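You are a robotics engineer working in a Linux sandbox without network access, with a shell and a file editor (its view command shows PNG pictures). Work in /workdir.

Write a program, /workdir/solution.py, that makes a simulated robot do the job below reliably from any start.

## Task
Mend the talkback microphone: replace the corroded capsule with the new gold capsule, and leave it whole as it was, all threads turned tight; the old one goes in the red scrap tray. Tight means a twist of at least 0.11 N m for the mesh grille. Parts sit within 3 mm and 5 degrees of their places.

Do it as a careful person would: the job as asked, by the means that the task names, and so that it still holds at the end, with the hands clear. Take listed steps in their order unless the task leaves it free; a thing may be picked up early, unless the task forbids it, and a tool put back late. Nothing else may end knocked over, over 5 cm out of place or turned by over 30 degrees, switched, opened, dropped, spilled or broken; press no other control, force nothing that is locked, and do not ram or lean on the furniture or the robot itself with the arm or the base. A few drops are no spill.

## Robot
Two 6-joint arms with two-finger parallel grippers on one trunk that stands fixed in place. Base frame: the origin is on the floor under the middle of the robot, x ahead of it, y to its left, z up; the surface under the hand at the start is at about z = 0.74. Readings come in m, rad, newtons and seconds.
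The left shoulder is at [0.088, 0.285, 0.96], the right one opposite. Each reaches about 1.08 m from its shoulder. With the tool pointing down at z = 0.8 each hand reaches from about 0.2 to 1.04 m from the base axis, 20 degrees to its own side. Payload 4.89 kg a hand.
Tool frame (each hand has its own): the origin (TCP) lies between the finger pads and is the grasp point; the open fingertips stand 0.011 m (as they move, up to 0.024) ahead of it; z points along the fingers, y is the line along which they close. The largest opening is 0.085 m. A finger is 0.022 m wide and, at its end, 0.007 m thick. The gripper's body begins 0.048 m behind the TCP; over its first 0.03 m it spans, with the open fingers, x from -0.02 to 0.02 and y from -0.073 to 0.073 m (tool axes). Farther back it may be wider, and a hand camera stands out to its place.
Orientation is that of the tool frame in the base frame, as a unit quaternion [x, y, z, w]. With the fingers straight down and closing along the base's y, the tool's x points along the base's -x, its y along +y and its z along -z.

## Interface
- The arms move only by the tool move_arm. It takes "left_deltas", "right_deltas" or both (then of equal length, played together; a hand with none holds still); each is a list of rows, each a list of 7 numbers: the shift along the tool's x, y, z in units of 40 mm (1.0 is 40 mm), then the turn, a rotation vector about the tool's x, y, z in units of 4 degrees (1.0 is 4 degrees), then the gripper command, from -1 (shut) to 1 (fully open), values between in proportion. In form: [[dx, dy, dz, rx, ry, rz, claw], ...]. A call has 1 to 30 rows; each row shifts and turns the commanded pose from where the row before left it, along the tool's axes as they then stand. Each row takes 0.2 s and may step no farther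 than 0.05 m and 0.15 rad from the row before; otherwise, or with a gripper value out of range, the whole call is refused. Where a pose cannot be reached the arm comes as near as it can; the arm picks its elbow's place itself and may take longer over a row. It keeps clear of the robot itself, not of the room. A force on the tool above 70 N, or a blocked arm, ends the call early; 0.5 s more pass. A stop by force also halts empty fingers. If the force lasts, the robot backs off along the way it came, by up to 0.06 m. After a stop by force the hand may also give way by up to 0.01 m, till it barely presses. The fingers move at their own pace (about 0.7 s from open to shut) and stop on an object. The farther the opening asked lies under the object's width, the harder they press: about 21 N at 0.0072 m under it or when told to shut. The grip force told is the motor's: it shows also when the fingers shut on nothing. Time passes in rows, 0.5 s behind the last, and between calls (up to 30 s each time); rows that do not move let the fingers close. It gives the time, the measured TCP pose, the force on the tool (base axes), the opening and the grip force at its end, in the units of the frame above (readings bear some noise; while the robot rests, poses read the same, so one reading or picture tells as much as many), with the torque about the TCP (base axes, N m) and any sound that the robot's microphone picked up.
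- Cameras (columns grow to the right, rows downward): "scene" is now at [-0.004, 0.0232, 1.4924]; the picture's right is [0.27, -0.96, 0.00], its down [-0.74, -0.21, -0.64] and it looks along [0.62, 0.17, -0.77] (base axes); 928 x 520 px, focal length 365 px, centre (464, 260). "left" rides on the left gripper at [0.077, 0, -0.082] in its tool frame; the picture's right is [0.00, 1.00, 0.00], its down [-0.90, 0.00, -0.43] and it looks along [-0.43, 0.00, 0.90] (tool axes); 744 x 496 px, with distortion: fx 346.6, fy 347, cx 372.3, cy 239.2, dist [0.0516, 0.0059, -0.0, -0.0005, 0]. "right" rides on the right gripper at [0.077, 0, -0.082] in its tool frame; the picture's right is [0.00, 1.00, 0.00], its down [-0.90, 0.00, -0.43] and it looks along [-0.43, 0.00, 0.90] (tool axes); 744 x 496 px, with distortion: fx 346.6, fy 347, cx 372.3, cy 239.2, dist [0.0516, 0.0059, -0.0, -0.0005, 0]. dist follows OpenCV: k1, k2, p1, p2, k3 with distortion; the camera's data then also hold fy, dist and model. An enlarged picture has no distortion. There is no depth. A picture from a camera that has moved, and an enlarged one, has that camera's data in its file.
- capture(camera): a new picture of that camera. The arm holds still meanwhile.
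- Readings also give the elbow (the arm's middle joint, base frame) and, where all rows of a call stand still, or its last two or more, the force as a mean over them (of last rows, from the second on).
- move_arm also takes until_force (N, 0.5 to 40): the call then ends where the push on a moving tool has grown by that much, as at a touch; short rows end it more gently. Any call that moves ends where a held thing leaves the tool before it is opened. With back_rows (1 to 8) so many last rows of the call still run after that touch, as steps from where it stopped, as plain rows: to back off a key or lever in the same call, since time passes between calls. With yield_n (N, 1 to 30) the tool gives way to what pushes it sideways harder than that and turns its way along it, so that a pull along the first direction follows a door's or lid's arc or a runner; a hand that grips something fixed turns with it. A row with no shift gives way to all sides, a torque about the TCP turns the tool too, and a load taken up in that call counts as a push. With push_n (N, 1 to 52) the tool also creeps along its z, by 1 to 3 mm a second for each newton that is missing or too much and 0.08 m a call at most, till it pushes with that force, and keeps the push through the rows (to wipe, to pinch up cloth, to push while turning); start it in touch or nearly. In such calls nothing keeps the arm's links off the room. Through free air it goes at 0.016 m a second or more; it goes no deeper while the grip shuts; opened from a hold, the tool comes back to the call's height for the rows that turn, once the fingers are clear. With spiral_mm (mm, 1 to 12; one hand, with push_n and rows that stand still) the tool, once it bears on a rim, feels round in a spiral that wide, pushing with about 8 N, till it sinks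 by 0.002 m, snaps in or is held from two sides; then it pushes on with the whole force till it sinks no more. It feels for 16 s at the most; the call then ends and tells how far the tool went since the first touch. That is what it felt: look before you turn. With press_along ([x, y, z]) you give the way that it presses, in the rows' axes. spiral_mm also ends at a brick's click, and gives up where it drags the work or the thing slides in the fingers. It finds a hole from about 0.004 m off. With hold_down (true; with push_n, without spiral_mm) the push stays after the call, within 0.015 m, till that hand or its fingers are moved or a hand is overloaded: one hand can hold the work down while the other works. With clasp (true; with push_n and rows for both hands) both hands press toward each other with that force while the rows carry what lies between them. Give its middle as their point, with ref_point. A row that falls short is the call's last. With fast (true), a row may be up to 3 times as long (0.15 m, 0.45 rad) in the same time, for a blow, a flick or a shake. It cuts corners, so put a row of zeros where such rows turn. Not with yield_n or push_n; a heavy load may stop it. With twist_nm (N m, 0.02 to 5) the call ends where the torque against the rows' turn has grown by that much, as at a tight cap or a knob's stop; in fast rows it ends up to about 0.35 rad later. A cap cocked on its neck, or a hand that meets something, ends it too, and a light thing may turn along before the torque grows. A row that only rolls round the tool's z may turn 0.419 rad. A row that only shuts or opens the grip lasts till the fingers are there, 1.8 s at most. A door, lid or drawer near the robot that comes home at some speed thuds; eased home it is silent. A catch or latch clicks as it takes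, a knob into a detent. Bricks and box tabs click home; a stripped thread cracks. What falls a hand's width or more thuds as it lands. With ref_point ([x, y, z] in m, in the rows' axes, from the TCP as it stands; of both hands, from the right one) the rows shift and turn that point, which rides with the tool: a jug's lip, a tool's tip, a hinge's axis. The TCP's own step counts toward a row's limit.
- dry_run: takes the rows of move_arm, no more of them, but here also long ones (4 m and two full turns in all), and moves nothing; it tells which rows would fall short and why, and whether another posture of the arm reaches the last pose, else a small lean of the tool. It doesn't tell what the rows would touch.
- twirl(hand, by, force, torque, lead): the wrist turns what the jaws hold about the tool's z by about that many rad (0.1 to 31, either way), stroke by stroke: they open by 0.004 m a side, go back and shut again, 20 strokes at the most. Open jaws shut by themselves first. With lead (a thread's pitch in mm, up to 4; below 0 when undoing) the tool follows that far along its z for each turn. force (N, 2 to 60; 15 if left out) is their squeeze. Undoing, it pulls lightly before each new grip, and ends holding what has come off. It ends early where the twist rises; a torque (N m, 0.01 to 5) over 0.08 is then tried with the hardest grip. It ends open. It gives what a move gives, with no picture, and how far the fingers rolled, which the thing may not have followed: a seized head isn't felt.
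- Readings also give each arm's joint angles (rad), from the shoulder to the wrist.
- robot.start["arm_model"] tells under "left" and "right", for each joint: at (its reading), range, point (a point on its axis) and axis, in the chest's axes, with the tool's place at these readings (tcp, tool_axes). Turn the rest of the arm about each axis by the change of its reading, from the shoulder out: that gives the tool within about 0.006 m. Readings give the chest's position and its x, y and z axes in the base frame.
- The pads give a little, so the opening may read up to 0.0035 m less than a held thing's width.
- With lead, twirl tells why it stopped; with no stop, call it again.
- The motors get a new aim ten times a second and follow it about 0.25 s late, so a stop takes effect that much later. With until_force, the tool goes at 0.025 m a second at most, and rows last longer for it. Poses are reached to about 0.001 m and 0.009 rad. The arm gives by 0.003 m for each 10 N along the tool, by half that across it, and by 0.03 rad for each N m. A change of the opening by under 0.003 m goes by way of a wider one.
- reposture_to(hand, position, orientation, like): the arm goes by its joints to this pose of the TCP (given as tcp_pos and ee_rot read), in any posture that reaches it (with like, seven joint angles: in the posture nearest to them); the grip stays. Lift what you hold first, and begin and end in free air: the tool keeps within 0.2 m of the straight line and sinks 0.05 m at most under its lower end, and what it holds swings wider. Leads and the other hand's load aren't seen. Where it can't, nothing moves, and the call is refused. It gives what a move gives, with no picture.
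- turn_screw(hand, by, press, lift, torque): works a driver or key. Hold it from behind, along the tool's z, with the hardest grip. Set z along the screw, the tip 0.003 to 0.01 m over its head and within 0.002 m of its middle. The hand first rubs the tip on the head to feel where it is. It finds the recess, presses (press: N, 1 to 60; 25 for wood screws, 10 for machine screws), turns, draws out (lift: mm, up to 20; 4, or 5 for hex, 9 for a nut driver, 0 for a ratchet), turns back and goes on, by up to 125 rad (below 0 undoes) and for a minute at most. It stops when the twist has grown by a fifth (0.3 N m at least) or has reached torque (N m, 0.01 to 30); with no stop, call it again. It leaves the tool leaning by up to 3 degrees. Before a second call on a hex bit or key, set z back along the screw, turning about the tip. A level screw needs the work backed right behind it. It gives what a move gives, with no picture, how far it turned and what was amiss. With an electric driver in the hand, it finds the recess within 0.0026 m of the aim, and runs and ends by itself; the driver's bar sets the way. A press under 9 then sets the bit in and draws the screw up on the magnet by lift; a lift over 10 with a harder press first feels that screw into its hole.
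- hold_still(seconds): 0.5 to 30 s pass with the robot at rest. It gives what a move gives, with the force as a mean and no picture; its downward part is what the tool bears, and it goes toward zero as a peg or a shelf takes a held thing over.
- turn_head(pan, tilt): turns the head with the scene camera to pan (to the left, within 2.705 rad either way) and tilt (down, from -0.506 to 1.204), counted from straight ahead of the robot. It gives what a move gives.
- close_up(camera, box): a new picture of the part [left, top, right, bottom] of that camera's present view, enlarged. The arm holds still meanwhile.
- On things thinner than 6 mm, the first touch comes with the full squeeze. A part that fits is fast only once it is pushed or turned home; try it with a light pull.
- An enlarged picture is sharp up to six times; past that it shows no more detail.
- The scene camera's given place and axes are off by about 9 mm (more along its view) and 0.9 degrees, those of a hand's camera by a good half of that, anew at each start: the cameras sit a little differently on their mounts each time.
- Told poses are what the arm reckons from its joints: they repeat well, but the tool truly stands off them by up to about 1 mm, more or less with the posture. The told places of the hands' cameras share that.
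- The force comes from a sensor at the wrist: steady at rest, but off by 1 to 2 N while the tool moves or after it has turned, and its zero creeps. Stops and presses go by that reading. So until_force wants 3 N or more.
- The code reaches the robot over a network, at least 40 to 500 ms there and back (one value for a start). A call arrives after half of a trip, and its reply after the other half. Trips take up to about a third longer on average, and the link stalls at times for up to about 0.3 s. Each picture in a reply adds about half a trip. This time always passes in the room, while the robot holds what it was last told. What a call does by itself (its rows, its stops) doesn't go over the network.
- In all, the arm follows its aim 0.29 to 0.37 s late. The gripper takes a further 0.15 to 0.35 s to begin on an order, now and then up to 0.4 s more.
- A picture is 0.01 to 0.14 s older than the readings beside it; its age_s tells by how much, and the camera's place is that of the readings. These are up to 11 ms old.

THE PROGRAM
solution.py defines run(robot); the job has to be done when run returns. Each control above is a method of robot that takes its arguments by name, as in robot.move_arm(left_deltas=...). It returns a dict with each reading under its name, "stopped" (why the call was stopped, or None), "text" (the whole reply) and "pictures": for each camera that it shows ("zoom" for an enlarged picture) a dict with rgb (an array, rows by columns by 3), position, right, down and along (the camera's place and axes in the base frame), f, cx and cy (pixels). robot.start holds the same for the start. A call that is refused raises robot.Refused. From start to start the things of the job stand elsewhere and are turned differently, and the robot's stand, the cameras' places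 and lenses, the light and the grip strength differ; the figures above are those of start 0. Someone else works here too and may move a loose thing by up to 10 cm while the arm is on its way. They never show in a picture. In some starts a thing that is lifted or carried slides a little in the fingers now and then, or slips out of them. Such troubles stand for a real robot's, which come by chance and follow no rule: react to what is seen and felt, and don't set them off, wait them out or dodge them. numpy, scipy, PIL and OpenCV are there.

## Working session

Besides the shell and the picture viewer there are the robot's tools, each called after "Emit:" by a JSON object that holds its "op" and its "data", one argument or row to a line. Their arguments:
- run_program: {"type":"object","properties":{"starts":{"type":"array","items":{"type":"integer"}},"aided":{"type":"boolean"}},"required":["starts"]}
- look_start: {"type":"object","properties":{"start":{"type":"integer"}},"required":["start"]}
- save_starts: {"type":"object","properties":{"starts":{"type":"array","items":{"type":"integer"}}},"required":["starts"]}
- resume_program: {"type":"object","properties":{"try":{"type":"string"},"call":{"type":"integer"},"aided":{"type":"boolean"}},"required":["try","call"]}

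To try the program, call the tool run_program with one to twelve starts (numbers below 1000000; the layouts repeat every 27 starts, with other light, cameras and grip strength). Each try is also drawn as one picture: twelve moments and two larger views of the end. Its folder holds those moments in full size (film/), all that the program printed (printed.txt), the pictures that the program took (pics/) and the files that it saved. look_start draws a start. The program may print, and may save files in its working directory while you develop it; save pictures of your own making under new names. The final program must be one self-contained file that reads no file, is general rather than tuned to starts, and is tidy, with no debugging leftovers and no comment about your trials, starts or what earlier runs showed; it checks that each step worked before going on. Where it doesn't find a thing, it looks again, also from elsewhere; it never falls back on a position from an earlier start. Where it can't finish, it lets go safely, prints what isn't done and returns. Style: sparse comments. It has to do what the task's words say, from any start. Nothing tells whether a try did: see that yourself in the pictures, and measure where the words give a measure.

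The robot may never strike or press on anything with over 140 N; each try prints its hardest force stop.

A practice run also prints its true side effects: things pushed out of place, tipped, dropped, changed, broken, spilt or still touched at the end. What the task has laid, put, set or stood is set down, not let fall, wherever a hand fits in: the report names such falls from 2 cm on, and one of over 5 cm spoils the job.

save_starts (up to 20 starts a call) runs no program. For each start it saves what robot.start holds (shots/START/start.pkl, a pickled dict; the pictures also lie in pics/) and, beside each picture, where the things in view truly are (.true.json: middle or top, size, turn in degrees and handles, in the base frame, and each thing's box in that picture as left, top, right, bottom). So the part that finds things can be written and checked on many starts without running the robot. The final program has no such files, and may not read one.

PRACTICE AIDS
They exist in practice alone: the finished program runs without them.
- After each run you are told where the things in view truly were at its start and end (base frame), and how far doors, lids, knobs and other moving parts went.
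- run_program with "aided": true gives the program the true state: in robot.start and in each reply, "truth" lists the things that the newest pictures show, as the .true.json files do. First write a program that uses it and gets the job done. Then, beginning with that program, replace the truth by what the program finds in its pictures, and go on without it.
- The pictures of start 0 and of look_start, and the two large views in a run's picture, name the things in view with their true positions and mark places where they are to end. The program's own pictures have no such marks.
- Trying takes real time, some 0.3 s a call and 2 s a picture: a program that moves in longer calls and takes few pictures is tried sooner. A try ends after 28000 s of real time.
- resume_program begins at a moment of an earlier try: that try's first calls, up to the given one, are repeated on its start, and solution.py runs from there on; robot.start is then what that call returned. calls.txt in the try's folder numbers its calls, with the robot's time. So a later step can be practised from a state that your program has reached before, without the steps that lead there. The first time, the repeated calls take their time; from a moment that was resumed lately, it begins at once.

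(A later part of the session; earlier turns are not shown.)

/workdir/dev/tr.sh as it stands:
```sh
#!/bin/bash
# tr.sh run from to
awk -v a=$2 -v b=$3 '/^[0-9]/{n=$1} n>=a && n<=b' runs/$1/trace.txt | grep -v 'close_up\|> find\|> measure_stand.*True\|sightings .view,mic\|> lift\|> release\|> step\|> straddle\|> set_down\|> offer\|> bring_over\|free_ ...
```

Emit:
{"op": "run_program", "data": {
  "starts": [6,7,8,16,18,19,20,21,23],
  "aided": true
}}

```text
start 6: the program ran to its end; ended at 474 s after 207 calls; force stops 0; side effects: none; picture: runs/022_start6/film.png
truly, at the start (base frame, m): talkback microphone middle [0.702, 0.149, 0.774], turned -140.0 degrees; gold capsule middle [0.729, -0.063, 0.757], turned 162.0 degrees; mesh grille middle [0.702, 0.149, 0.828], turned -140.0 degrees; red scrap tray top [0.805, 0.027, 0.744], turned 70.0 degrees; capsule holder middle [0.633, -0.032, 0.748], turned -135.0 degrees; microphone leaflet middle [0.891, -0.235, 0.873], turned -138.0 degrees; red scrap tray middle [0.805, 0.027, 0.752], turned 70.0 degrees
truly, at the end (base frame, m): talkback microphone middle [0.701, 0.149, 0.774], turned -141.0 degrees; mesh grille middle [0.701, 0.149, 0.828], turned 25.0 degrees; corroded capsule middle [0.806, 0.028, 0.761], turned -111.0 degrees; red scrap tray top [0.805, 0.027, 0.744], turned 70.0 degrees
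DROP mesh grille [0.702  0.1487 0.8967] 38
Setback: the mesh grille is not in the fingers.
DROP foam liner [0.7022 0.1491 0.8841] 69
Setback: the foam liner is not in the fingers.
The microphone is mended.

start 7: the program ran to its end; ended at 573 s after 227 calls; force stops 0; side effects: none; picture: runs/022_start7/film.png
truly, at the start (base frame, m): talkback microphone middle [0.646, 0.158, 0.774], turned -119.0 degrees; gold capsule middle [0.623, -0.074, 0.757], turned -5.0 degrees; mesh grille middle [0.646, 0.158, 0.828], turned -119.0 degrees; red scrap tray top [0.786, 0.001, 0.744], turned -132.0 degrees; microphone leaflet middle [0.855, -0.215, 0.873], turned -137.0 degrees; capsule holder middle [0.562, 0.039, 0.748], turned -135.0 degrees; folded teal t-shirt middle [0.944, 0.204, 0.771], turned -134.0 degrees; red scrap tray middle [0.786, 0.001, 0.752], turned -132.0 degrees; folded teal t-shirt middle [0.945, 0.208, 0.75], turned -136.0 degrees
truly, at the end (base frame, m): talkback microphone middle [0.646, 0.158, 0.774], turned -118.0 degrees; mesh grille middle [0.646, 0.158, 0.828], turned 43.0 degrees; corroded capsule middle [0.787, 0.001, 0.761], turned -106.0 degrees; red scrap tray top [0.786, 0.001, 0.744], turned -132.0 degrees
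DROP mesh grille [0.6466 0.1585 0.8845] 37
Setback: the mesh grille is not in the fingers.
DROP foam liner [0.6464 0.1589 0.8843] 68
Setback: the foam liner is not in the fingers.
DROP corroded capsule [0.7861 0.0012 0.8064] 102
Setback: the corroded capsule is not in the fingers.
The microphone is mended.

start 8: the program ran to its end; ended at 592 s after 285 calls; force stops 0; side effects: none; picture: runs/022_start8/film.png
truly, at the start (base frame, m): talkback microphone middle [0.699, 0.155, 0.774], turned -135.0 degrees; gold capsule middle [0.604, -0.013, 0.757], turned -106.0 degrees; mesh grille middle [0.699, 0.155, 0.828], turned -135.0 degrees; red scrap tray top [0.824, 0.052, 0.744], turned -157.0 degrees; capsule holder middle [0.562, 0.039, 0.748], turned -135.0 degrees; microphone leaflet middle [0.863, -0.217, 0.873], turned -140.0 degrees
truly, at the end (base frame, m): talkback microphone middle [0.699, 0.155, 0.774], turned -135.0 degrees; foam liner middle [0.549, 0.219, 0.757], turned -133.0 degrees; gold capsule middle [0.699, 0.155, 0.817], turned -91.0 degrees; mesh grille middle [0.548, 0.17, 0.761], turned 174.0 degrees; corroded capsule middle [0.825, 0.053, 0.761], turned -157.0 degrees; red scrap tray top [0.824, 0.052, 0.744], turned -157.0 degrees
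DROP mesh grille [0.5504 0.2201 0.8978] 42
Setback: the mesh grille is not in the fingers.
DROP foam liner [0.6992 0.1553 0.884 ] 55
Setback: the foam liner is not in the fingers.
DROP corroded capsule [0.8258 0.0524 0.8804] 87
Setback: the corroded capsule is not in the fingers.
Setback: the hand was stopped on its way.
While freeing the hand: the hand was stopped on its way.
While freeing the hand: the hand was stopped on its way.
While freeing the hand: the hand was stopped on its way.
Setback: the hand was stopped on its way.
Setback: the hand was stopped on its way.
Setback: the hand was stopped on its way.
Setback: the hand was stopped on its way.
Setback: the hand was stopped on its way.
Setback: the hand was stopped on its way.
Setback: the hand was stopped on its way.
Not done: foam liner put back; mesh grille screwed back on tight; last check.

start 16: the program ran to its end; ended at 432 s after 215 calls; force stops 0; side effects: none; picture: runs/022_start16/film.png
truly, at the start (base frame, m): talkback microphone middle [0.651, 0.166, 0.774], turned 178.0 degrees; gold capsule middle [0.546, -0.116, 0.757], turned 92.0 degrees; mesh grille middle [0.651, 0.166, 0.828], turned 178.0 degrees; red scrap tray top [0.792, 0.015, 0.744], turned -90.0 degrees; capsule holder middle [0.598, 0.004, 0.748], turned -135.0 degrees; microphone leaflet middle [0.916, -0.239, 0.873], turned -135.0 degrees; red scrap tray middle [0.792, 0.015, 0.752], turned -90.0 degrees
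truly, at the end (base frame, m): talkback microphone middle [0.651, 0.166, 0.774], turned 178.0 degrees; foam liner middle [0.49, 0.14, 0.757], turned 175.0 degrees; gold capsule middle [0.546, -0.116, 0.757], turned 92.0 degrees; mesh grille middle [0.699, 0.321, 0.77], turned -159.0 degrees; corroded capsule middle [0.817, 0.005, 0.756], turned 52.0 degrees; red scrap tray top [0.793, 0.012, 0.744], turned -90.0 degrees
DROP foam liner [0.6512 0.1659 0.8847] 56
Setback: the foam liner is not in the fingers.
DROP corroded capsule [0.793  0.0144 0.8059] 88
Setback: the corroded capsule is not in the fingers.
Setback: the hand was stopped on its way.
Setback: the hand was stopped on its way.
Setback: the hand was stopped on its way.
Setback: the hand was stopped on its way.
Setback: the hand was stopped on its way.
Setback: the hand was stopped on its way.
Setback: the hand was stopped on its way.
Setback: the hand was stopped on its way.
Setback: the hand was stopped on its way.
Not done: corroded capsule into the scrap tray; gold capsule snapped in; foam liner put back; mesh grille screwed back on tight; last check.

start 18: the program ran to its end; ended at 1306 s after 603 calls; force stops 0; side effects: none; picture: runs/022_start18/film.png
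truly, at the start (base frame, m): talkback microphone middle [0.804, 0.115, 0.774], turned -119.0 degrees; gold capsule middle [0.733, -0.186, 0.757], turned 89.0 degrees; mesh grille middle [0.804, 0.115, 0.828], turned -119.0 degrees; red scrap tray top [0.922, 0.03, 0.744], turned 128.0 degrees; capsule holder middle [0.704, -0.032, 0.748], turned -135.0 degrees; microphone leaflet middle [0.958, -0.255, 0.873], turned -145.0 degrees
truly, at the end (base frame, m): talkback microphone middle [0.804, 0.115, 0.774], turned -119.0 degrees; foam liner middle [0.803, 0.115, 0.825], turned -113.0 degrees; gold capsule middle [0.804, 0.115, 0.817], turned -167.0 degrees; mesh grille middle [0.676, 0.165, 0.762], turned -101.0 degrees; corroded capsule middle [0.924, 0.03, 0.761], turned -119.0 degrees; red scrap tray top [0.922, 0.03, 0.744], turned 128.0 degrees
DROP gold capsule [0.8029 0.1162 0.8899] 101
Setback: the gold capsule is not in the fingers.
Setback: the gold capsule is not to be found.
Setback: the gold capsule is not to be found.
Setback: the gold capsule is not to be found.
Setback: the gold capsule is not to be found.
Setback: the gold capsule is not to be found.
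Setback: the gold capsule is not to be found.
Setback: the gold capsule is not in the fingers.
DROP foam liner [0.6409 0.1008 0.8884] 525
Setback: the foam liner is not in the fingers.
Setback: the mesh grille is not in the fingers.
DROP mesh grille [0.6605 0.1887 0.8877] 598
Setback: the mesh grille is not in the fingers.
Not done: mesh grille screwed back on tight; last check.

start 19: the program ran to its end; ended at 597 s after 250 calls; force stops 0; side effects: none; picture: runs/022_start19/film.png
truly, at the start (base frame, m): talkback microphone middle [0.663, 0.152, 0.774], turned -77.0 degrees; gold capsule middle [0.634, -0.124, 0.757], turned 107.0 degrees; mesh grille middle [0.663, 0.152, 0.828], turned -77.0 degrees; red scrap tray top [0.796, 0.053, 0.744], turned 121.0 degrees; capsule holder middle [0.598, 0.004, 0.748], turned -135.0 degrees; microphone leaflet middle [0.858, -0.235, 0.873], turned -126.0 degrees; red scrap tray middle [0.796, 0.053, 0.752], turned 121.0 degrees
truly, at the end (base frame, m): talkback microphone middle [0.663, 0.152, 0.774], turned -78.0 degrees; gold capsule middle [0.663, 0.152, 0.817], turned 167.0 degrees; mesh grille middle [0.663, 0.152, 0.828], turned -62.0 degrees; corroded capsule middle [0.796, 0.053, 0.761], turned -74.0 degrees; red scrap tray top [0.796, 0.053, 0.744], turned 121.0 degrees
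DROP foam liner [0.6629 0.151  0.8841] 56
Setback: the foam liner is not in the fingers.
DROP corroded capsule [0.7962 0.0512 0.8061] 92
Setback: the corroded capsule is not in the fingers.
Setback: the gold capsule is no longer where it was.
DROP gold capsule [0.6629 0.1511 0.8468] 166
Setback: the gold capsule is not in the fingers.
DROP mesh grille [0.6634 0.1515 0.8942] 220
Setback: the mesh grille is not in the fingers.
The microphone is mended.

start 20: the program ran to its end; ended at 494 s after 213 calls; force stops 0; side effects: none; picture: runs/022_start20/film.png
truly, at the start (base frame, m): talkback microphone middle [0.693, 0.12, 0.774], turned -73.0 degrees; gold capsule middle [0.536, 0.235, 0.757], turned -114.0 degrees; mesh grille middle [0.693, 0.12, 0.828], turned -73.0 degrees; red scrap tray top [0.819, 0.019, 0.744], turned -152.0 degrees; capsule holder middle [0.562, 0.039, 0.748], turned -135.0 degrees; microphone leaflet middle [0.875, -0.214, 0.873], turned -136.0 degrees; folded teal t-shirt middle [0.944, 0.204, 0.771], turned -134.0 degrees
truly, at the end (base frame, m): talkback microphone middle [0.693, 0.12, 0.774], turned -77.0 degrees; gold capsule middle [0.693, 0.12, 0.817], turned -133.0 degrees; mesh grille middle [0.693, 0.12, 0.828], turned 75.0 degrees; corroded capsule middle [0.818, 0.019, 0.761], turned -74.0 degrees; red scrap tray top [0.819, 0.019, 0.744], turned -152.0 degrees
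DROP mesh grille [0.6927 0.1209 0.8844] 38
Setback: the mesh grille is not in the fingers.
DROP foam liner [ 0.7002 -0.04    0.8841] 70
Setback: the foam liner is not in the fingers.
The microphone is mended.

start 21: the program ran to its end; ended at 394 s after 215 calls; force stops 0; side effects: none; picture: runs/022_start21/film.png
truly, at the start (base frame, m): talkback microphone middle [0.705, 0.076, 0.774], turned -160.0 degrees; gold capsule middle [0.747, -0.13, 0.757], turned 146.0 degrees; mesh grille middle [0.705, 0.076, 0.828], turned -160.0 degrees; red scrap tray top [0.847, -0.065, 0.744], turned -137.0 degrees; capsule holder middle [0.598, -0.067, 0.748], turned -135.0 degrees; red scrap tray middle [0.847, -0.065, 0.752], turned -137.0 degrees; folded teal t-shirt middle [0.979, 0.098, 0.771], turned -134.0 degrees
truly, at the end (base frame, m): talkback microphone middle [0.705, 0.076, 0.774], turned -160.0 degrees; foam liner middle [0.629, 0.22, 0.757], turned -148.0 degrees; gold capsule middle [0.782, 0.219, 0.752], turned 71.0 degrees; mesh grille middle [0.591, 0.191, 0.77], turned -164.0 degrees; corroded capsule middle [0.848, -0.065, 0.761], turned -168.0 degrees; red scrap tray top [0.847, -0.065, 0.744], turned -137.0 degrees
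DROP mesh grille [0.5904 0.19   0.8975] 43
Setback: the mesh grille is not in the fingers.
DROP foam liner [0.7047 0.0761 0.8625] 56
Setback: the foam liner is not in the fingers.
DROP corroded capsule [0.705  0.0756 0.8371] 86
Setback: the corroded capsule is not in the fingers.
DROP gold capsule [0.7048 0.077  0.8888] 130
Setback: the gold capsule is not in the fingers.
Setback: the gold capsule is out of reach.
Setback: the gold capsule is out of reach.
Setback: the gold capsule is out of reach.
Setback: the gold capsule is out of reach.
Setback: the gold capsule is out of reach.
Setback: the gold capsule is out of reach.
Setback: the gold capsule is out of reach.
Not done: gold capsule snapped in; foam liner put back; mesh grille screwed back on tight; last check.

start 23: the program ran to its end; ended at 575 s after 258 calls; force stops 0; side effects: tm worn was dropped, not set down; picture: runs/022_start23/film.png
truly, at the start (base frame, m): talkback microphone middle [0.688, 0.085, 0.774], turned -86.0 degrees; gold capsule middle [0.747, -0.103, 0.757], turned 72.0 degrees; mesh grille middle [0.688, 0.085, 0.828], turned -86.0 degrees; red scrap tray top [0.865, -0.061, 0.744], turned -106.0 degrees; capsule holder middle [0.598, -0.067, 0.748], turned -135.0 degrees; red scrap tray middle [0.865, -0.061, 0.752], turned -106.0 degrees; microphone leaflet middle [0.901, -0.337, 0.873], turned -135.0 degrees
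truly, at the end (base frame, m): talkback microphone middle [0.688, 0.085, 0.774], turned -86.0 degrees; foam liner middle [0.687, 0.085, 0.825], turned -77.0 degrees; mesh grille middle [0.688, 0.085, 0.828], turned -107.0 degrees; corroded capsule middle [0.866, -0.061, 0.761], turned -116.0 degrees; red scrap tray top [0.865, -0.061, 0.744], turned -106.0 degrees
DROP mesh grille [0.76   0.2301 0.8978] 41
Setback: the mesh grille is not in the fingers.
DROP foam liner [0.688  0.0856 0.8839] 55
Setback: the foam liner is not in the fingers.
DROP corroded capsule [ 0.8666 -0.0607  0.8812] 86
Setback: the corroded capsule is not in the fingers.
DROP gold capsule [0.688  0.0851 0.8463] 133
Setback: the gold capsule is not in the fingers.
The microphone is mended.
```

```bash
cd /workdir; echo ==23; W=200 dev/tr.sh 022_start23 86 108 | grep -v 'measure_stand\|top_part\|sightings'; echo ==8; W=200 dev/tr.sh 022_start8 87 112 | grep 'T corr\|set_down\|DROP'; n=$(grep -n '!! step the hand was' runs/022_start8/trace.txt | head -1 | cut -d: -f1); head -$((n+22)) runs/022_start8/trace.txt | tail -42 | cut -c1-220
```

```text
==23
86 scrap/bring_over move_arm 175.6 left [0.8636, -0.0575, 0.9033] q6 -0.44 F [-0.7, -1.0, -0.5] Tz 0.03 gap 0.0242 22.2  
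 T corroded capsule [0.866, -0.06, 0.88] -115.0 0 [0.863, 0.897]
DROP corroded capsule [ 0.8666 -0.0607  0.8812]
87 scrap/bring_over move_arm 177.1 left [0.8636, -0.0575, 0.9032] q6 -0.44 F [-0.76, -1.03, -0.65] Tz 0.02 gap 0.0608 0.1  ['heard: thud']
 T corroded capsule [0.866, -0.06, 0.761] -116.0 0 [0.744, 0.778]
88 scrap/bring_over move_arm 178.9 left [0.8636, -0.0575, 0.9032] q6 -0.44 F [-0.81, -0.89, -0.51] Tz 0.02 gap 0.0 13.5  
 !! bring_over the corroded capsule is not in the fingers
 !! scrap the corroded capsule is not in the fingers
 !! step the corroded capsule is not in the fingers
89 free_hand move_arm 180.2 left [0.8636, -0.0575, 0.9032] q6 -0.44 F [-0.65, -1.06, -0.65] Tz 0.03 gap 0.0121 0.1  
90 free_hand move_arm 181.1 left [0.8637, -0.0574, 0.9085] q6 -0.44 F [-0.7, -1.4, -0.2] Tz 0.04 gap 0.0121 0.1  
 > free_hand [] -> None 
 > recover [] -> None 
97 scrap/find/measure_part move_arm 192.3 left [0.8499, -0.052, 0.8696] q6 -0.998 F [-0.5, -1.5, 0.7] Tz -0.04 gap 0.085 0.1  
99 scrap/find/measure_part move_arm 196.5 left [0.853, -0.0567, 0.8698] q6 0.405 F [0.6, 1.3, -0.7] Tz -0.03 gap 0.085 0.0  
 > locate [corroded capsule,[ 0.867  -0.0598  0.7719]] -> [P([ 0.8668 -0.0606  0.762 ],0.8),0.7907]  ERR corroded capsule [ 0.8 -0.6  1. ] tilt 0.8/0
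 > measure_part [,corroded capsule,[ 0.8666 -0.0607  0.74  ]] -> True 
 > plan [,left,corroded capsule,[ 0.8667 -0.0616  0.744 ]] -> Plan(0.97,left,P([ 0.8635 -0.0581  0.784 ],160.0),roll 0.27,[ 0.8667 -0.0616  0.744 ]) 
 > plan [,right,corroded capsule,[ 0.8667 -0.0616  0.744 ]] -> Plan(2.00,right,P([ 0.8668 -0.0606  0.781 ],180.0),roll 0.0,[ 0.8667 -0.0616  0.744 ]) 
101 scrap/straddle move_arm 200.2 left [0.8641, -0.0567, 0.8245] q6 -0.269 F [-0.1, -0.4, -0.5] Tz 0.0 gap 0.0445 0.2  
103 scrap/straddle move_arm 203.1 left [0.8649, -0.0565, 0.7842] q6 -0.269 F [0.0, -0.4, -0.1] Tz 0.02 gap 0.0445 0.1 {'until_force': 7} 
104 scrap/straddle/align move_arm 204.0 left [0.8643, -0.0585, 0.7841] q6 -0.274 F [0.1, 0.3, 0.1] Tz -0.03 gap 0.0445 0.0  
 > align [] -> None  miss [ 0.3155 -0.0631  0.0763]
105 scrap move_arm 205.6 left [0.8636, -0.0586, 0.7842] q6 -0.274 F [-0.2, -0.2, -0.3] Tz 0.01 gap 0.0238 21.3 {'yield_n': 1} 
 T corroded capsule [0.865, -0.06, 0.761] -116.0 0 [0.744, 0.778]
106 scrap/lift move_arm 207.1 left [0.8645, -0.0585, 0.7959] q6 -0.274 F [-0.1, -0.8, -0.7] Tz 0.02 gap 0.0238 22.5  
 T corroded capsule [0.866, -0.06, 0.773] -116.0 0 [0.756, 0.79]
107 scrap/bring_over move_arm 208.2 left [0.8638, -0.0593, 0.8279] q6 -0.274 F [-0.4, -0.6, -0.4] Tz 0.02 gap 0.0238 21.5  
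 T corroded capsule [0.866, -0.061, 0.805] -116.0 1 [0.788, 0.822]
==8
 T corroded capsule [0.826, 0.052, 0.88] -158.0 0 [0.863, 0.897]
DROP corroded capsule [0.8258 0.0524 0.8804]
 T corroded capsule [0.825, 0.052, 0.761] -157.0 0 [0.744, 0.778]
 T corroded capsule [0.825, 0.053, 0.761] -157.0 1 [0.744, 0.778]
 T corroded capsule [0.825, 0.052, 0.774] -157.0 1 [0.757, 0.791]
 T corroded capsule [0.824, 0.053, 0.805] -157.0 1 [0.788, 0.822]
 T corroded capsule [0.824, 0.053, 0.806] -157.0 1 [0.789, 0.823]
109 scrap/set_down move_arm 242.9 left [0.8251, 0.0526, 0.78] q6 0.003 F [1.0, 0.7, 1.5] Tz -0.01 gap 0.024 38.9 {'until_force': 4} ['stopped in row 19 (left hand): touch; ']
 T corroded capsule [0.825, 0.053, 0.761] -157.0 1 [0.744, 0.778]
110 scrap/set_down/release move_arm 244.5 left [0.8251, 0.0526, 0.78] q6 0.003 F [1.22, 0.95, 1.01] Tz -0.01 gap 0.0404 0.1  
 T corroded capsule [0.825, 0.053, 0.761] -157.0 0 [0.744, 0.778]
111 scrap/set_down/release move_arm 246.4 left [0.8251, 0.0525, 0.8194] q6 0.003 F [0.7, 0.4, 0.0] Tz 0.0 gap 0.0404 0.1  
     > plan [,right,foam liner,[0.54 0.2  0.74],30,True] -> Plan(2.05,right,P([0.699  0.1555 0.8407],180.0),roll 0.0,[0.54 0.2  0.74])  cpu0.1
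172 park/straddle move_arm 359.6 left [0.6985, 0.1566, 0.8862] q6 -0.002 F [0.3, -0.1, -0.2] Tz 0.0 gap 0.052 0.0  
173 park/straddle close_up {'camera': 'left', 'box': [233, 178, 518, 368]} 
       > refine [foam liner,P([0.699  0.1555 0.8257],0.0)] -> [P([0.6991 0.1557 0.8257],0.0),0.9647]  ERR foam liner [0.1 0.7 0.7] tilt 0.0/0 cpu0.0
174 park/straddle move_arm 363.6 left [0.6987, 0.1557, 0.8394] q6 0.0 F [0.4, 0.3, -0.8] Tz 0.0 gap 0.052 0.1 {'until_force': 7} 
       > align [] -> None  miss [-0.3612 -0.0388 -1.2664] cpu0.0
     > straddle [,foam liner,Plan(0.06,left,P([0.699  0.1555 0.8407],180.0),roll -0.0,[0.55 0.22 0.74])] -> None  cpu0.1
175 park move_arm 366.0 left [0.6987, 0.1556, 0.8395] q6 0.0 F [-0.1, 0.0, 0.1] Tz 0.0 gap 0.0312 39.0 {'yield_n': 1} 
176 park/lift move_arm 369.0 left [0.6984, 0.1558, 0.8762] q6 0.0 F [-0.6, -0.2, 0.3] Tz -0.02 gap 0.0312 38.3  
      T foam liner [0.699, 0.155, 0.862] -132.0 0 [0.845, 0.879]
     > lift [] -> None  cpu0.0
177 park move_arm 370.5 left [0.6985, 0.1556, 0.8971] q6 0.0 F [-1.0, -0.8, -0.3] Tz -0.03 gap 0.0312 38.9  
      T foam liner [0.699, 0.155, 0.883] -132.0 0 [0.866, 0.9]
178 park move_arm 373.3 left [0.5498, 0.2201, 0.8976] q6 -0.066 F [-0.1, 0.2, 0.3] Tz -0.01 gap 0.0312 39.0  
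      T foam liner [0.55, 0.22, 0.883] -132.0 0 [0.866, 0.9]
179 park move_arm 375.5 left [0.5512, 0.2199, 0.8056] q6 -0.077 F [-5.7, 1.1, 34.2] Tz -0.03 gap 0.0312 39.0  
      T foam liner [0.551, 0.219, 0.791] -132.0 1 [0.774, 0.809]
      T mesh grille [0.547, 0.17, 0.761] 174.0 90 [0.732, 0.791]
     !! park the hand was stopped on its way
   !! step the hand was stopped on its way
180 free_hand move_arm 376.8 left [0.5512, 0.2199, 0.8056] q6 -0.077 F [-4.8, 0.96, 33.8] Tz -0.06 gap 0.0312 39.5  
181 free_hand/lift move_arm 378.6 left [0.5504, 0.2202, 0.8063] q6 -0.068 F [0.8, -0.5, 6.1] Tz 0.04 gap 0.0312 39.2  
      T foam liner [0.551, 0.22, 0.792] -132.0 0 [0.775, 0.809]
      T mesh grille [0.547, 0.17, 0.762] 176.0 89 [0.732, 0.792]
       !! lift the hand was stopped on its way
     !! free_hand the hand was stopped on its way
182 free_hand move_arm 379.8 left [0.5502, 0.2195, 0.8062] q6 -0.066 F [1.2, -0.79, 5.59] Tz 0.05 gap 0.0312 39.0  
      T foam liner [0.551, 0.219, 0.792] -132.0 0 [0.775, 0.809]
      T mesh grille [0.547, 0.17, 0.761] 175.0 90 [0.732, 0.791]
183 free_hand/lift move_arm 381.7 left [0.5492, 0.2201, 0.8165] q6 -0.066 F [-0.1, 0.2, 0.1] Tz -0.03 gap 0.0312 38.6  
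      T foam liner [0.549, 0.22, 0.802] -132.0 0 [0.785, 0.819]
      T mesh grille [0.547, 0.17, 0.762] 174.0 90 [0.733, 0.791]
     > lift [] -> None  cpu0.0
       > free_spot [,foam liner,[left,left]] -> [0.55 0.22 0.74]  cpu0.0
184 free_hand/put_aside move_arm 383.1 left [0.5497, 0.2205, 0.8057] q6 -0.075 F [-6.2, 2.3, 38.0] Tz -0.01 gap 0.0312 39.0  
      T foam liner [0.55, 0.22, 0.792] -132.0 1 [0.774, 0.809]
      T mesh grille [0.547, 0.17, 0.761] 174.0 90 [0.732, 0.791]
       !! put_aside the hand was stopped on its way
     !! free_hand the hand was stopped on its way
185 free_hand move_arm 384.3 left [0.5499, 0.2205, 0.8057] q6 -0.077 F [-6.06, 1.58, 38.12] Tz -0.04 gap 0.0312 38.2  
      T foam liner [0.55, 0.22, 0.791] -133.0 1 [0.774, 0.809]
      T mesh grille [0.548, 0.17, 0.761] 174.0 90 [0.732, 0.791]
```

```bash
cd /workdir && echo ==18; W=200 dev/tr.sh 022_start18 101 120 | grep -v 'measure_stand\|top_part move\|move_arm' | sed 's/,0.[0-9]*,\[mic[^]]*\]//'; grep 'locate \[gold' runs/022_start18/trace.txt | cut -c1-190 | tail -12; W=200 dev/tr.sh 022_start18 545 603 | grep 'T mesh\|locate\|plan \|!! step\|DROP'; echo ==21;  W=200 dev/tr.sh 022_start21 130 146 | grep 'T gold\|locate\|plan \|!! step\|DROP'; echo ==16;  W=230 dev/tr.sh 022_start16 88 106 | grep 'T corr\|locate\|plan \|!! step\|DROP\|stopped'
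```

```text
==18
 T gold capsule [0.803, 0.116, 0.889] 105.0 0 [0.872, 0.906]
DROP gold capsule [0.8029 0.1162 0.8899]
 T gold capsule [0.804, 0.114, 0.82] 11.0 91 [0.803, 0.837]
 !! bring_over the gold capsule is not in the fingers
 !! offer the gold capsule is not in the fingers
 !! step the gold capsule is not in the fingers
 > free_hand [] -> None 
 > recover [] -> None 
 > top_part [] -> None 
 > sightings [view,gold capsule,[0.8029 0.116  0.7611]] -> [] 
 > measure_part [,gold capsule,[0.8029 0.116  0.74  ]] -> False 
112 offer/fetch/find capture {'camera': 'left'} 
 > sightings [view,gold capsule,[0.8029 0.116  0.74  ]] -> [[0.6397 0.1017 0.7611],[0.8045 0.0834 0.7611]] 
 > sightings [view,gold capsule,[0.6397 0.1017 0.7611]] -> [[0.6409 0.1001 0.7611]] 
 > sightings [view,gold capsule,[0.6409 0.1001 0.7611]] -> [[0.6415 0.1007 0.7611]] 
 > locate [gold capsule,[0.6407 0.1007 0.7629]] -> [P([0.6388 0.1018 0.7774],145.2),0.3647]  ERR gold capsule [-165.2  -12.2  -42.6] tilt 145.2/91
 > measure_part [,gold capsule,[0.6397 0.1017 0.7611]] -> False 
 > sightings [view,gold capsule,[0.8045 0.0834 0.7611]] -> [[0.8198 0.0851 0.7611]] 
           > locate [gold capsule,[0.641  0.1003 0.7621]] -> [P([0.6392 0.1018 0.7765],144.6),0.3573]  ERR gold capsule [-164.8  -12.2  -43.5] tilt 144.6/91 cpu1.9
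           > locate [gold capsule,[0.6407 0.1006 0.7624]] -> [P([0.6388 0.1016 0.7775],145.3),0.3601]  ERR gold capsule [-165.2  -12.4  -42.5] tilt 145.3/91 cpu2.0
           > locate [gold capsule,[0.6409 0.1006 0.7622]] -> [P([0.6391 0.102  0.7762],144.2),0.3746]  ERR gold capsule [-164.9  -12.   -43.8] tilt 144.2/91 cpu1.9
           > locate [gold capsule,[0.6407 0.1003 0.7624]] -> [P([0.6428 0.1042 0.7598],114.6),0.3574]  ERR gold capsule [-161.2   -9.8  -60.2] tilt 114.6/91 cpu2.0
           > locate [gold capsule,[0.6407 0.1001 0.7627]] -> [P([0.6454 0.0962 0.7557],57.7),0.3794]  ERR gold capsule [-158.6  -17.8  -64.3] tilt 57.7/91 cpu2.0
           > locate [gold capsule,[0.6411 0.1003 0.7615]] -> [P([0.6454 0.0962 0.7555],58.2),0.3803]  ERR gold capsule [-158.6  -17.8  -64.5] tilt 58.2/91 cpu1.7
           > locate [gold capsule,[0.6408 0.1005 0.7625]] -> [P([0.6456 0.0963 0.7547],57.9),0.3634]  ERR gold capsule [-158.4  -17.7  -65.3] tilt 57.9/91 cpu1.8
           > locate [gold capsule,[0.641  0.1005 0.7616]] -> [P([0.6388 0.1019 0.7768],144.5),0.3542]  ERR gold capsule [-165.2  -12.1  -43.2] tilt 144.5/91 cpu1.7
           > locate [gold capsule,[0.6409 0.1005 0.7625]] -> [P([0.6392 0.1018 0.7763],144.1),0.3695]  ERR gold capsule [-164.8  -12.2  -43.7] tilt 144.1/91 cpu1.6
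           > locate [gold capsule,[0.6407 0.1006 0.7624]] -> [P([0.6395 0.1017 0.7753],145.9),0.3646]  ERR gold capsule [-164.5  -12.3  -44.7] tilt 145.9/91 cpu1.7
           > locate [gold capsule,[ 0.5934 -0.0173  0.7535]] -> [P([ 0.5912 -0.016   0.7532],89.1),0.8729]  ERR gold capsule [0.2 0.  1.2] tilt 89.1/90 cpu1.0
           > locate [gold capsule,[ 0.5925 -0.0122  0.7583]] -> [P([ 0.592  -0.0095  0.7576],0.2),0.7965]  ERR gold capsule [0.  0.5 0.6] tilt 0.2/0 cpu0.0
 > locate [mesh grille,[0.6777 0.2195 0.7913]] -> [P([0.6783 0.2198 0.7698],0.6),0.9044]  ERR mesh grille [ 0.3  0.8 -0.2] tilt 0.6/0
 > plan [,left,mesh grille,[0.8037 0.1157 0.86  ],0] -> Plan(0.00,left,P([0.6783 0.2198 0.7856],180.0),roll -0.0,[0.8037 0.1157 0.86  ]) 
 T mesh grille [0.678, 0.22, 0.77] -99.0 0 [0.74, 0.801]
 T mesh grille [0.679, 0.219, 0.782] -99.0 0 [0.751, 0.812]
 T mesh grille [0.676, 0.193, 0.762] 176.0 90 [0.74, 0.785]
 !! step the mesh grille is not in the fingers
 > locate [mesh grille,[0.6742 0.1948 0.772 ]] -> [P([0.6772 0.1927 0.7627],86.6),0.4519]  ERR mesh grille [ 1.2 -0.3  0.7] tilt 86.6/90
 > plan [,left,mesh grille,[0.66 0.19 0.74],60,True] -> Plan(2.72,left,P([0.6763 0.1813 0.7721],140.0),roll -1.97,[0.66 0.19 0.74]) 
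 > plan [,right,mesh grille,[0.64 0.11 0.74],60,True] -> Plan(4.71,right,P([0.6763 0.1813 0.7721],140.0),roll -0.91,[0.64 0.11 0.74]) 
 T mesh grille [0.676, 0.193, 0.774] 176.0 90 [0.751, 0.796]
 T mesh grille [0.659, 0.19, 0.794] 177.0 14 [0.758, 0.831]
 T mesh grille [0.658, 0.19, 0.797] 173.0 4 [0.766, 0.829]
 T mesh grille [0.66, 0.189, 0.771] 173.0 2 [0.74, 0.802]
 T mesh grille [0.66, 0.188, 0.77] 173.0 0 [0.74, 0.8]
 > locate [mesh grille,[0.6599 0.1889 0.7917]] -> [P([0.6603 0.1889 0.7706],0.7),0.8962]  ERR mesh grille [0.3 0.9 0.6] tilt 0.7/0
 > plan [,left,mesh grille,[0.8037 0.1158 0.86  ],0] -> Plan(0.00,left,P([0.6603 0.1889 0.7863],180.0),roll -0.0,[0.8037 0.1158 0.86  ]) 
 T mesh grille [0.66, 0.189, 0.77] 173.0 0 [0.74, 0.801]
 T mesh grille [0.66, 0.189, 0.782] 173.0 0 [0.752, 0.812]
 T mesh grille [0.66, 0.189, 0.887] 173.0 0 [0.857, 0.917]
DROP mesh grille [0.6605 0.1887 0.8877]
 T mesh grille [0.699, 0.159, 0.769] -45.0 115 [0.731, 0.806]
 T mesh grille [0.676, 0.165, 0.762] -101.0 90 [0.737, 0.788]
 !! step the mesh grille is not in the fingers
==21
 T gold capsule [0.705, 0.077, 0.888] 161.0 0 [0.871, 0.905]
DROP gold capsule [0.7048 0.077  0.8888]
 T gold capsule [0.542, 0.108, 0.757] 43.0 180 [0.74, 0.774]
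 !! step the gold capsule is not in the fingers
 > locate [gold capsule,[0.5425 0.1066 0.754 ]] -> [P([0.5419 0.1086 0.7585],179.6),0.8858]  ERR gold capsule [-0.1  0.6  1.5] tilt 179.6/180
 > plan [,left,gold capsule,[0.78 0.22 0.74],60,True] -> Plan(2.82,left,P([0.5551 0.0995 0.7681],130.0),roll 0.12,[0.78 0.22 0.74]) 
 > plan [,right,gold capsule,[0.54 0.08 0.74],60,True] -> Plan(4.82,right,P([0.5301 0.0998 0.7696],140.0),roll 0.0,[0.54 0.08 0.74]) 
==16
 T corroded capsule [0.793, 0.015, 0.805] 148.0 1 [0.788, 0.823]
DROP corroded capsule [0.793  0.0144 0.8059]
 T corroded capsule [0.816, 0.006, 0.756] 52.0 90 [0.739, 0.773]
 !! step the corroded capsule is not in the fingers
 > locate [corroded capsule,[0.8209 0.0029 0.7597]] -> [P([0.8165 0.0058 0.7572],89.5),0.7214]  ERR corroded capsule [ 0.5 -0.2  1.2] tilt 89.5/90
 > plan [,left,corroded capsule,[0.7935 0.0126 0.744 ]] -> Plan(2.64,left,P([0.822  0.0015 0.7761],180.0),roll 0.31,[0.7935 0.0126 0.744 ]) 
 > plan [,right,corroded capsule,[0.7935 0.0126 0.744 ]] -> Plan(4.66,right,P([0.822  0.0015 0.7761],180.0),roll 1.01,[0.7935 0.0126 0.744 ]) 
105 scrap/straddle move_arm 221.4 left [0.8235, 0.0015, 0.7861] q6 -0.314 F [0.1, 0.1, 1.0] Tz 0.01 gap 0.044 0.0 {'until_force': 7} ['stopped in row 7 (left hand): touch; ']
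 !! straddle the hand was stopped on its way
 !! scrap the hand was stopped on its way
 !! step the hand was stopped on its way
```

```bash
cd /workdir && W=200 dev/tr.sh 022_start23 108 114 | grep -v 'measure_stand\|top_part\|sightings'; echo == 8; grep -n 'heard' runs/022_start8/trace.txt | cut -c1-260; W=200 dev/tr.sh 022_start8 186 230 | grep 'move_arm' | awk '{print $1,$2,$6,$7,$8,$12,$13,$14}' | grep -v 'top_part\|measure'; echo ==21;  W=200 dev/tr.sh 022_start21 146 160 | grep 'T gold\|locate\|plan \|!! step\|DROP'; echo == 18; grep -B1 'T gold' runs/022_start18/trace.txt | cut -c1-200 | sed -n 12,26p; cat runs/022_start23/printed.txt; ls runs/022_start23
```

```text
 > check_hold [] -> None  hold [ 3.5803  0.0001 22.307 ] ERR corroded capsule [ 1.2 -0.9  0.7] tilt 0.2/1
110 scrap/set_down move_arm 213.5 left [0.8643, -0.0593, 0.7841] q6 -0.274 F [0.2, -0.2, 0.7] Tz 0.01 gap 0.0238 21.4 {'until_force': 4} ['stopped in row 20 (left hand): touch; ']
 T corroded capsule [0.866, -0.061, 0.761] -116.0 0 [0.744, 0.778]
111 scrap/set_down/release move_arm 214.8 left [0.8643, -0.0593, 0.7841] q6 -0.274 F [0.21, -0.16, 0.26] Tz 0.0 gap 0.0406 0.1  
112 scrap/set_down/release move_arm 216.3 left [0.8638, -0.0593, 0.8189] q6 -0.274 F [0.1, -0.1, -0.3] Tz -0.01 gap 0.0406 0.2  
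== 8
85:43 put_aside move_arm 122.6 left [0.5505, 0.22, 0.9108] q6 0.016 F [4.54, 2.63, -1.23] Tz 0.05 gap 0.06 0.0  ['heard: thud']
211:85 scrap/lift move_arm 197.8 left [0.6985, 0.155, 0.8565] q6 0.258 F [-0.7, -0.7, -1.0] Tz -0.04 gap 0.024 39.2  ['heard: pop']
219:88 scrap/bring_over move_arm 204.0 left [0.8256, 0.0527, 0.9004] q6 0.087 F [0.03, 0.95, -1.18] Tz -0.01 gap 0.0604 0.0  ['heard: thud']
362:139 snap_in move_arm 299.2 left [0.6983, 0.155, 0.8364] q6 -0.016 F [-0.21, -0.07, 4.79] Tz 0.02 gap 0.0236 39.0 {'push_n': 10, 'press_along': [-0.004, 0.0, 1.0], 'spiral_mm': 4} ['the left tool went since the first touch: [-0.0003, -0.0004, -0.0007]', 'he
434:166 fit_liner/release move_arm 351.4 left [0.6989, 0.1555, 0.8392] q6 -0.033 F [0.31, 0.19, 0.07] Tz -0.01 gap 0.048 0.1  ['heard: pop']
529:199 press_capsule move_arm 407.9 left [0.6992, 0.1546, 0.8373] q6 -0.255 F [-0.4, 0.0, 0.8] Tz 0.0 gap 0.024 38.9 {'yield_n': 1} ['heard: snap']
186 free_hand/lift [0.5498, 0.2201, 0.8062] [0.6, 1.7, 7.8]
187 move_arm 0.2199, 0.8064] q6 -0.2, 1.8] Tz
188 release [0.5492, 0.2195, 0.8067] [-0.14, -0.08, -0.2]
189 release [0.5482, 0.2195, 0.8492] [-0.2, -0.7, -1.2]
193 press_capsule/straddle [0.6973, 0.1549, 0.8795] [1.0, 0.7, 0.2]
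195 press_capsule/straddle [0.6975, 0.1542, 0.836] [-0.7, -1.1, 0.6]
196 press_capsule/straddle/align [0.6995, 0.1556, 0.8363] [-0.5, -0.9, -0.1]
197 press_capsule/straddle/align [0.6981, 0.1554, 0.8362] [-0.7, -0.8, -0.1]
198 press_capsule/straddle/align [0.6992, 0.1546, 0.8371] [0.0, -1.4, -0.3]
199 press_capsule [0.6992, 0.1546, 0.8373] [-0.4, 0.0, 0.8]
200 press_capsule/snap_in [0.699, 0.1549, 0.8373] [-1.53, 0.75, 7.78]
201 press_capsule/snap_in/release [0.699, 0.1548, 0.8373] [-1.12, 1.09, -0.23]
202 press_capsule/snap_in/release [0.699, 0.1547, 0.8743] [-0.7, 0.4, 0.6]
211 fit_liner/offer/fetch/straddle [0.5495, 0.22, 0.8197] [0.1, 0.6, 0.4]
213 fit_liner/offer/fetch/straddle [0.5493, 0.22, 0.8012] [-0.4, 0.7, 0.4]
214 free_hand [0.5486, 0.2197, 0.9] [-0.1, 0.4, -0.3]
223 fit_liner/offer/fetch/straddle [0.5491, 0.2194, 0.8203] [0.1, 0.2, 0.4]
225 fit_liner/offer/fetch/straddle [0.549, 0.2194, 0.8014] [-0.8, 0.6, 1.8]
226 free_hand [0.5486, 0.2198, 0.8991] [-0.7, -0.2, -0.7]
==21
 > locate [gold capsule,[0.5425 0.1066 0.754 ]] -> [P([0.5419 0.1086 0.7585],179.6),0.8858]  ERR gold capsule [-0.1  0.6  1.5] tilt 179.6/180
 > plan [,left,gold capsule,[0.78 0.22 0.74],60,True] -> Plan(2.82,left,P([0.5551 0.0995 0.7681],130.0),roll 0.12,[0.78 0.22 0.74]) 
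 > plan [,right,gold capsule,[0.54 0.08 0.74],60,True] -> Plan(4.82,right,P([0.5301 0.0998 0.7696],140.0),roll 0.0,[0.54 0.08 0.74]) 
 T gold capsule [0.542, 0.109, 0.757] 43.0 180 [0.74, 0.774]
 T gold capsule [0.542, 0.109, 0.769] 43.0 180 [0.752, 0.786]
 T gold capsule [0.78, 0.218, 0.773] 71.0 91 [0.758, 0.788]
 T gold capsule [0.782, 0.219, 0.773] 71.0 90 [0.758, 0.788]
 T gold capsule [0.782, 0.219, 0.752] 71.0 90 [0.737, 0.766]
== 18
102 offer/bring_over move_arm 228.9 left [0.8009, 0.1164, 0.9111] q6 -0.099 F [0.46, -0.02, 0.03] Tz -0.01 gap 0.0604 0.1  
      T gold capsule [0.804, 0.114, 0.82] 11.0 91 [0.803, 0.837]
--
464 press_capsule/park move_arm 1014.8 left [0.8049, 0.1098, 0.8405] q6 -0.885 F [0.3, 0.0, 0.0] Tz 0.01 gap 0.0236 41.1 {'yield_n': 1} 
      T gold capsule [0.803, 0.113, 0.82] 23.0 90 [0.803, 0.837]
465 press_capsule/park/lift move_arm 1016.7 left [0.8051, 0.1097, 0.8563] q6 -0.885 F [-0.3, 0.0, -0.6] Tz -0.02 gap 0.0236 39.9  
      T gold capsule [0.803, 0.113, 0.836] 23.0 90 [0.819, 0.852]
--
466 press_capsule/park move_arm 1018.2 left [0.8049, 0.11, 0.9035] q6 -0.885 F [0.1, -0.1, -0.9] Tz -0.01 gap 0.0236 41.0  
      T gold capsule [0.803, 0.113, 0.883] 23.0 90 [0.866, 0.9]
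467 press_capsule/park move_arm 1022.9 left [0.5899, -0.0101, 0.9028] q6 0.103 F [0.9, 0.3, -0.4] Tz 0.02 gap 0.0236 40.4  
      T gold capsule [0.59, -0.01, 0.882] 81.0 80 [0.862, 0.901]
468 press_capsule/park move_arm 1025.0 left [0.5904, -0.0102, 0.7981] q6 0.106 F [0.9, -0.1, -0.5] Tz 0.02 gap 0.0236 41.0  
      T gold capsule [0.591, -0.01, 0.777] 82.0 80 [0.758, 0.797]
--
DROP mesh grille [0.76   0.2301 0.8978] 41
Setback: the mesh grille is not in the fingers.
DROP foam liner [0.688  0.0856 0.8839] 55
Setback: the foam liner is not in the fingers.
DROP corroded capsule [ 0.8666 -0.0607  0.8812] 86
Setback: the corroded capsule is not in the fingers.
DROP gold capsule [0.688  0.0851 0.8463] 133
Setback: the gold capsule is not in the fingers.
The microphone is mended.
calls.txt
film
film.png
log.pkl
pics
printed.txt
solution.py
trace.txt
```

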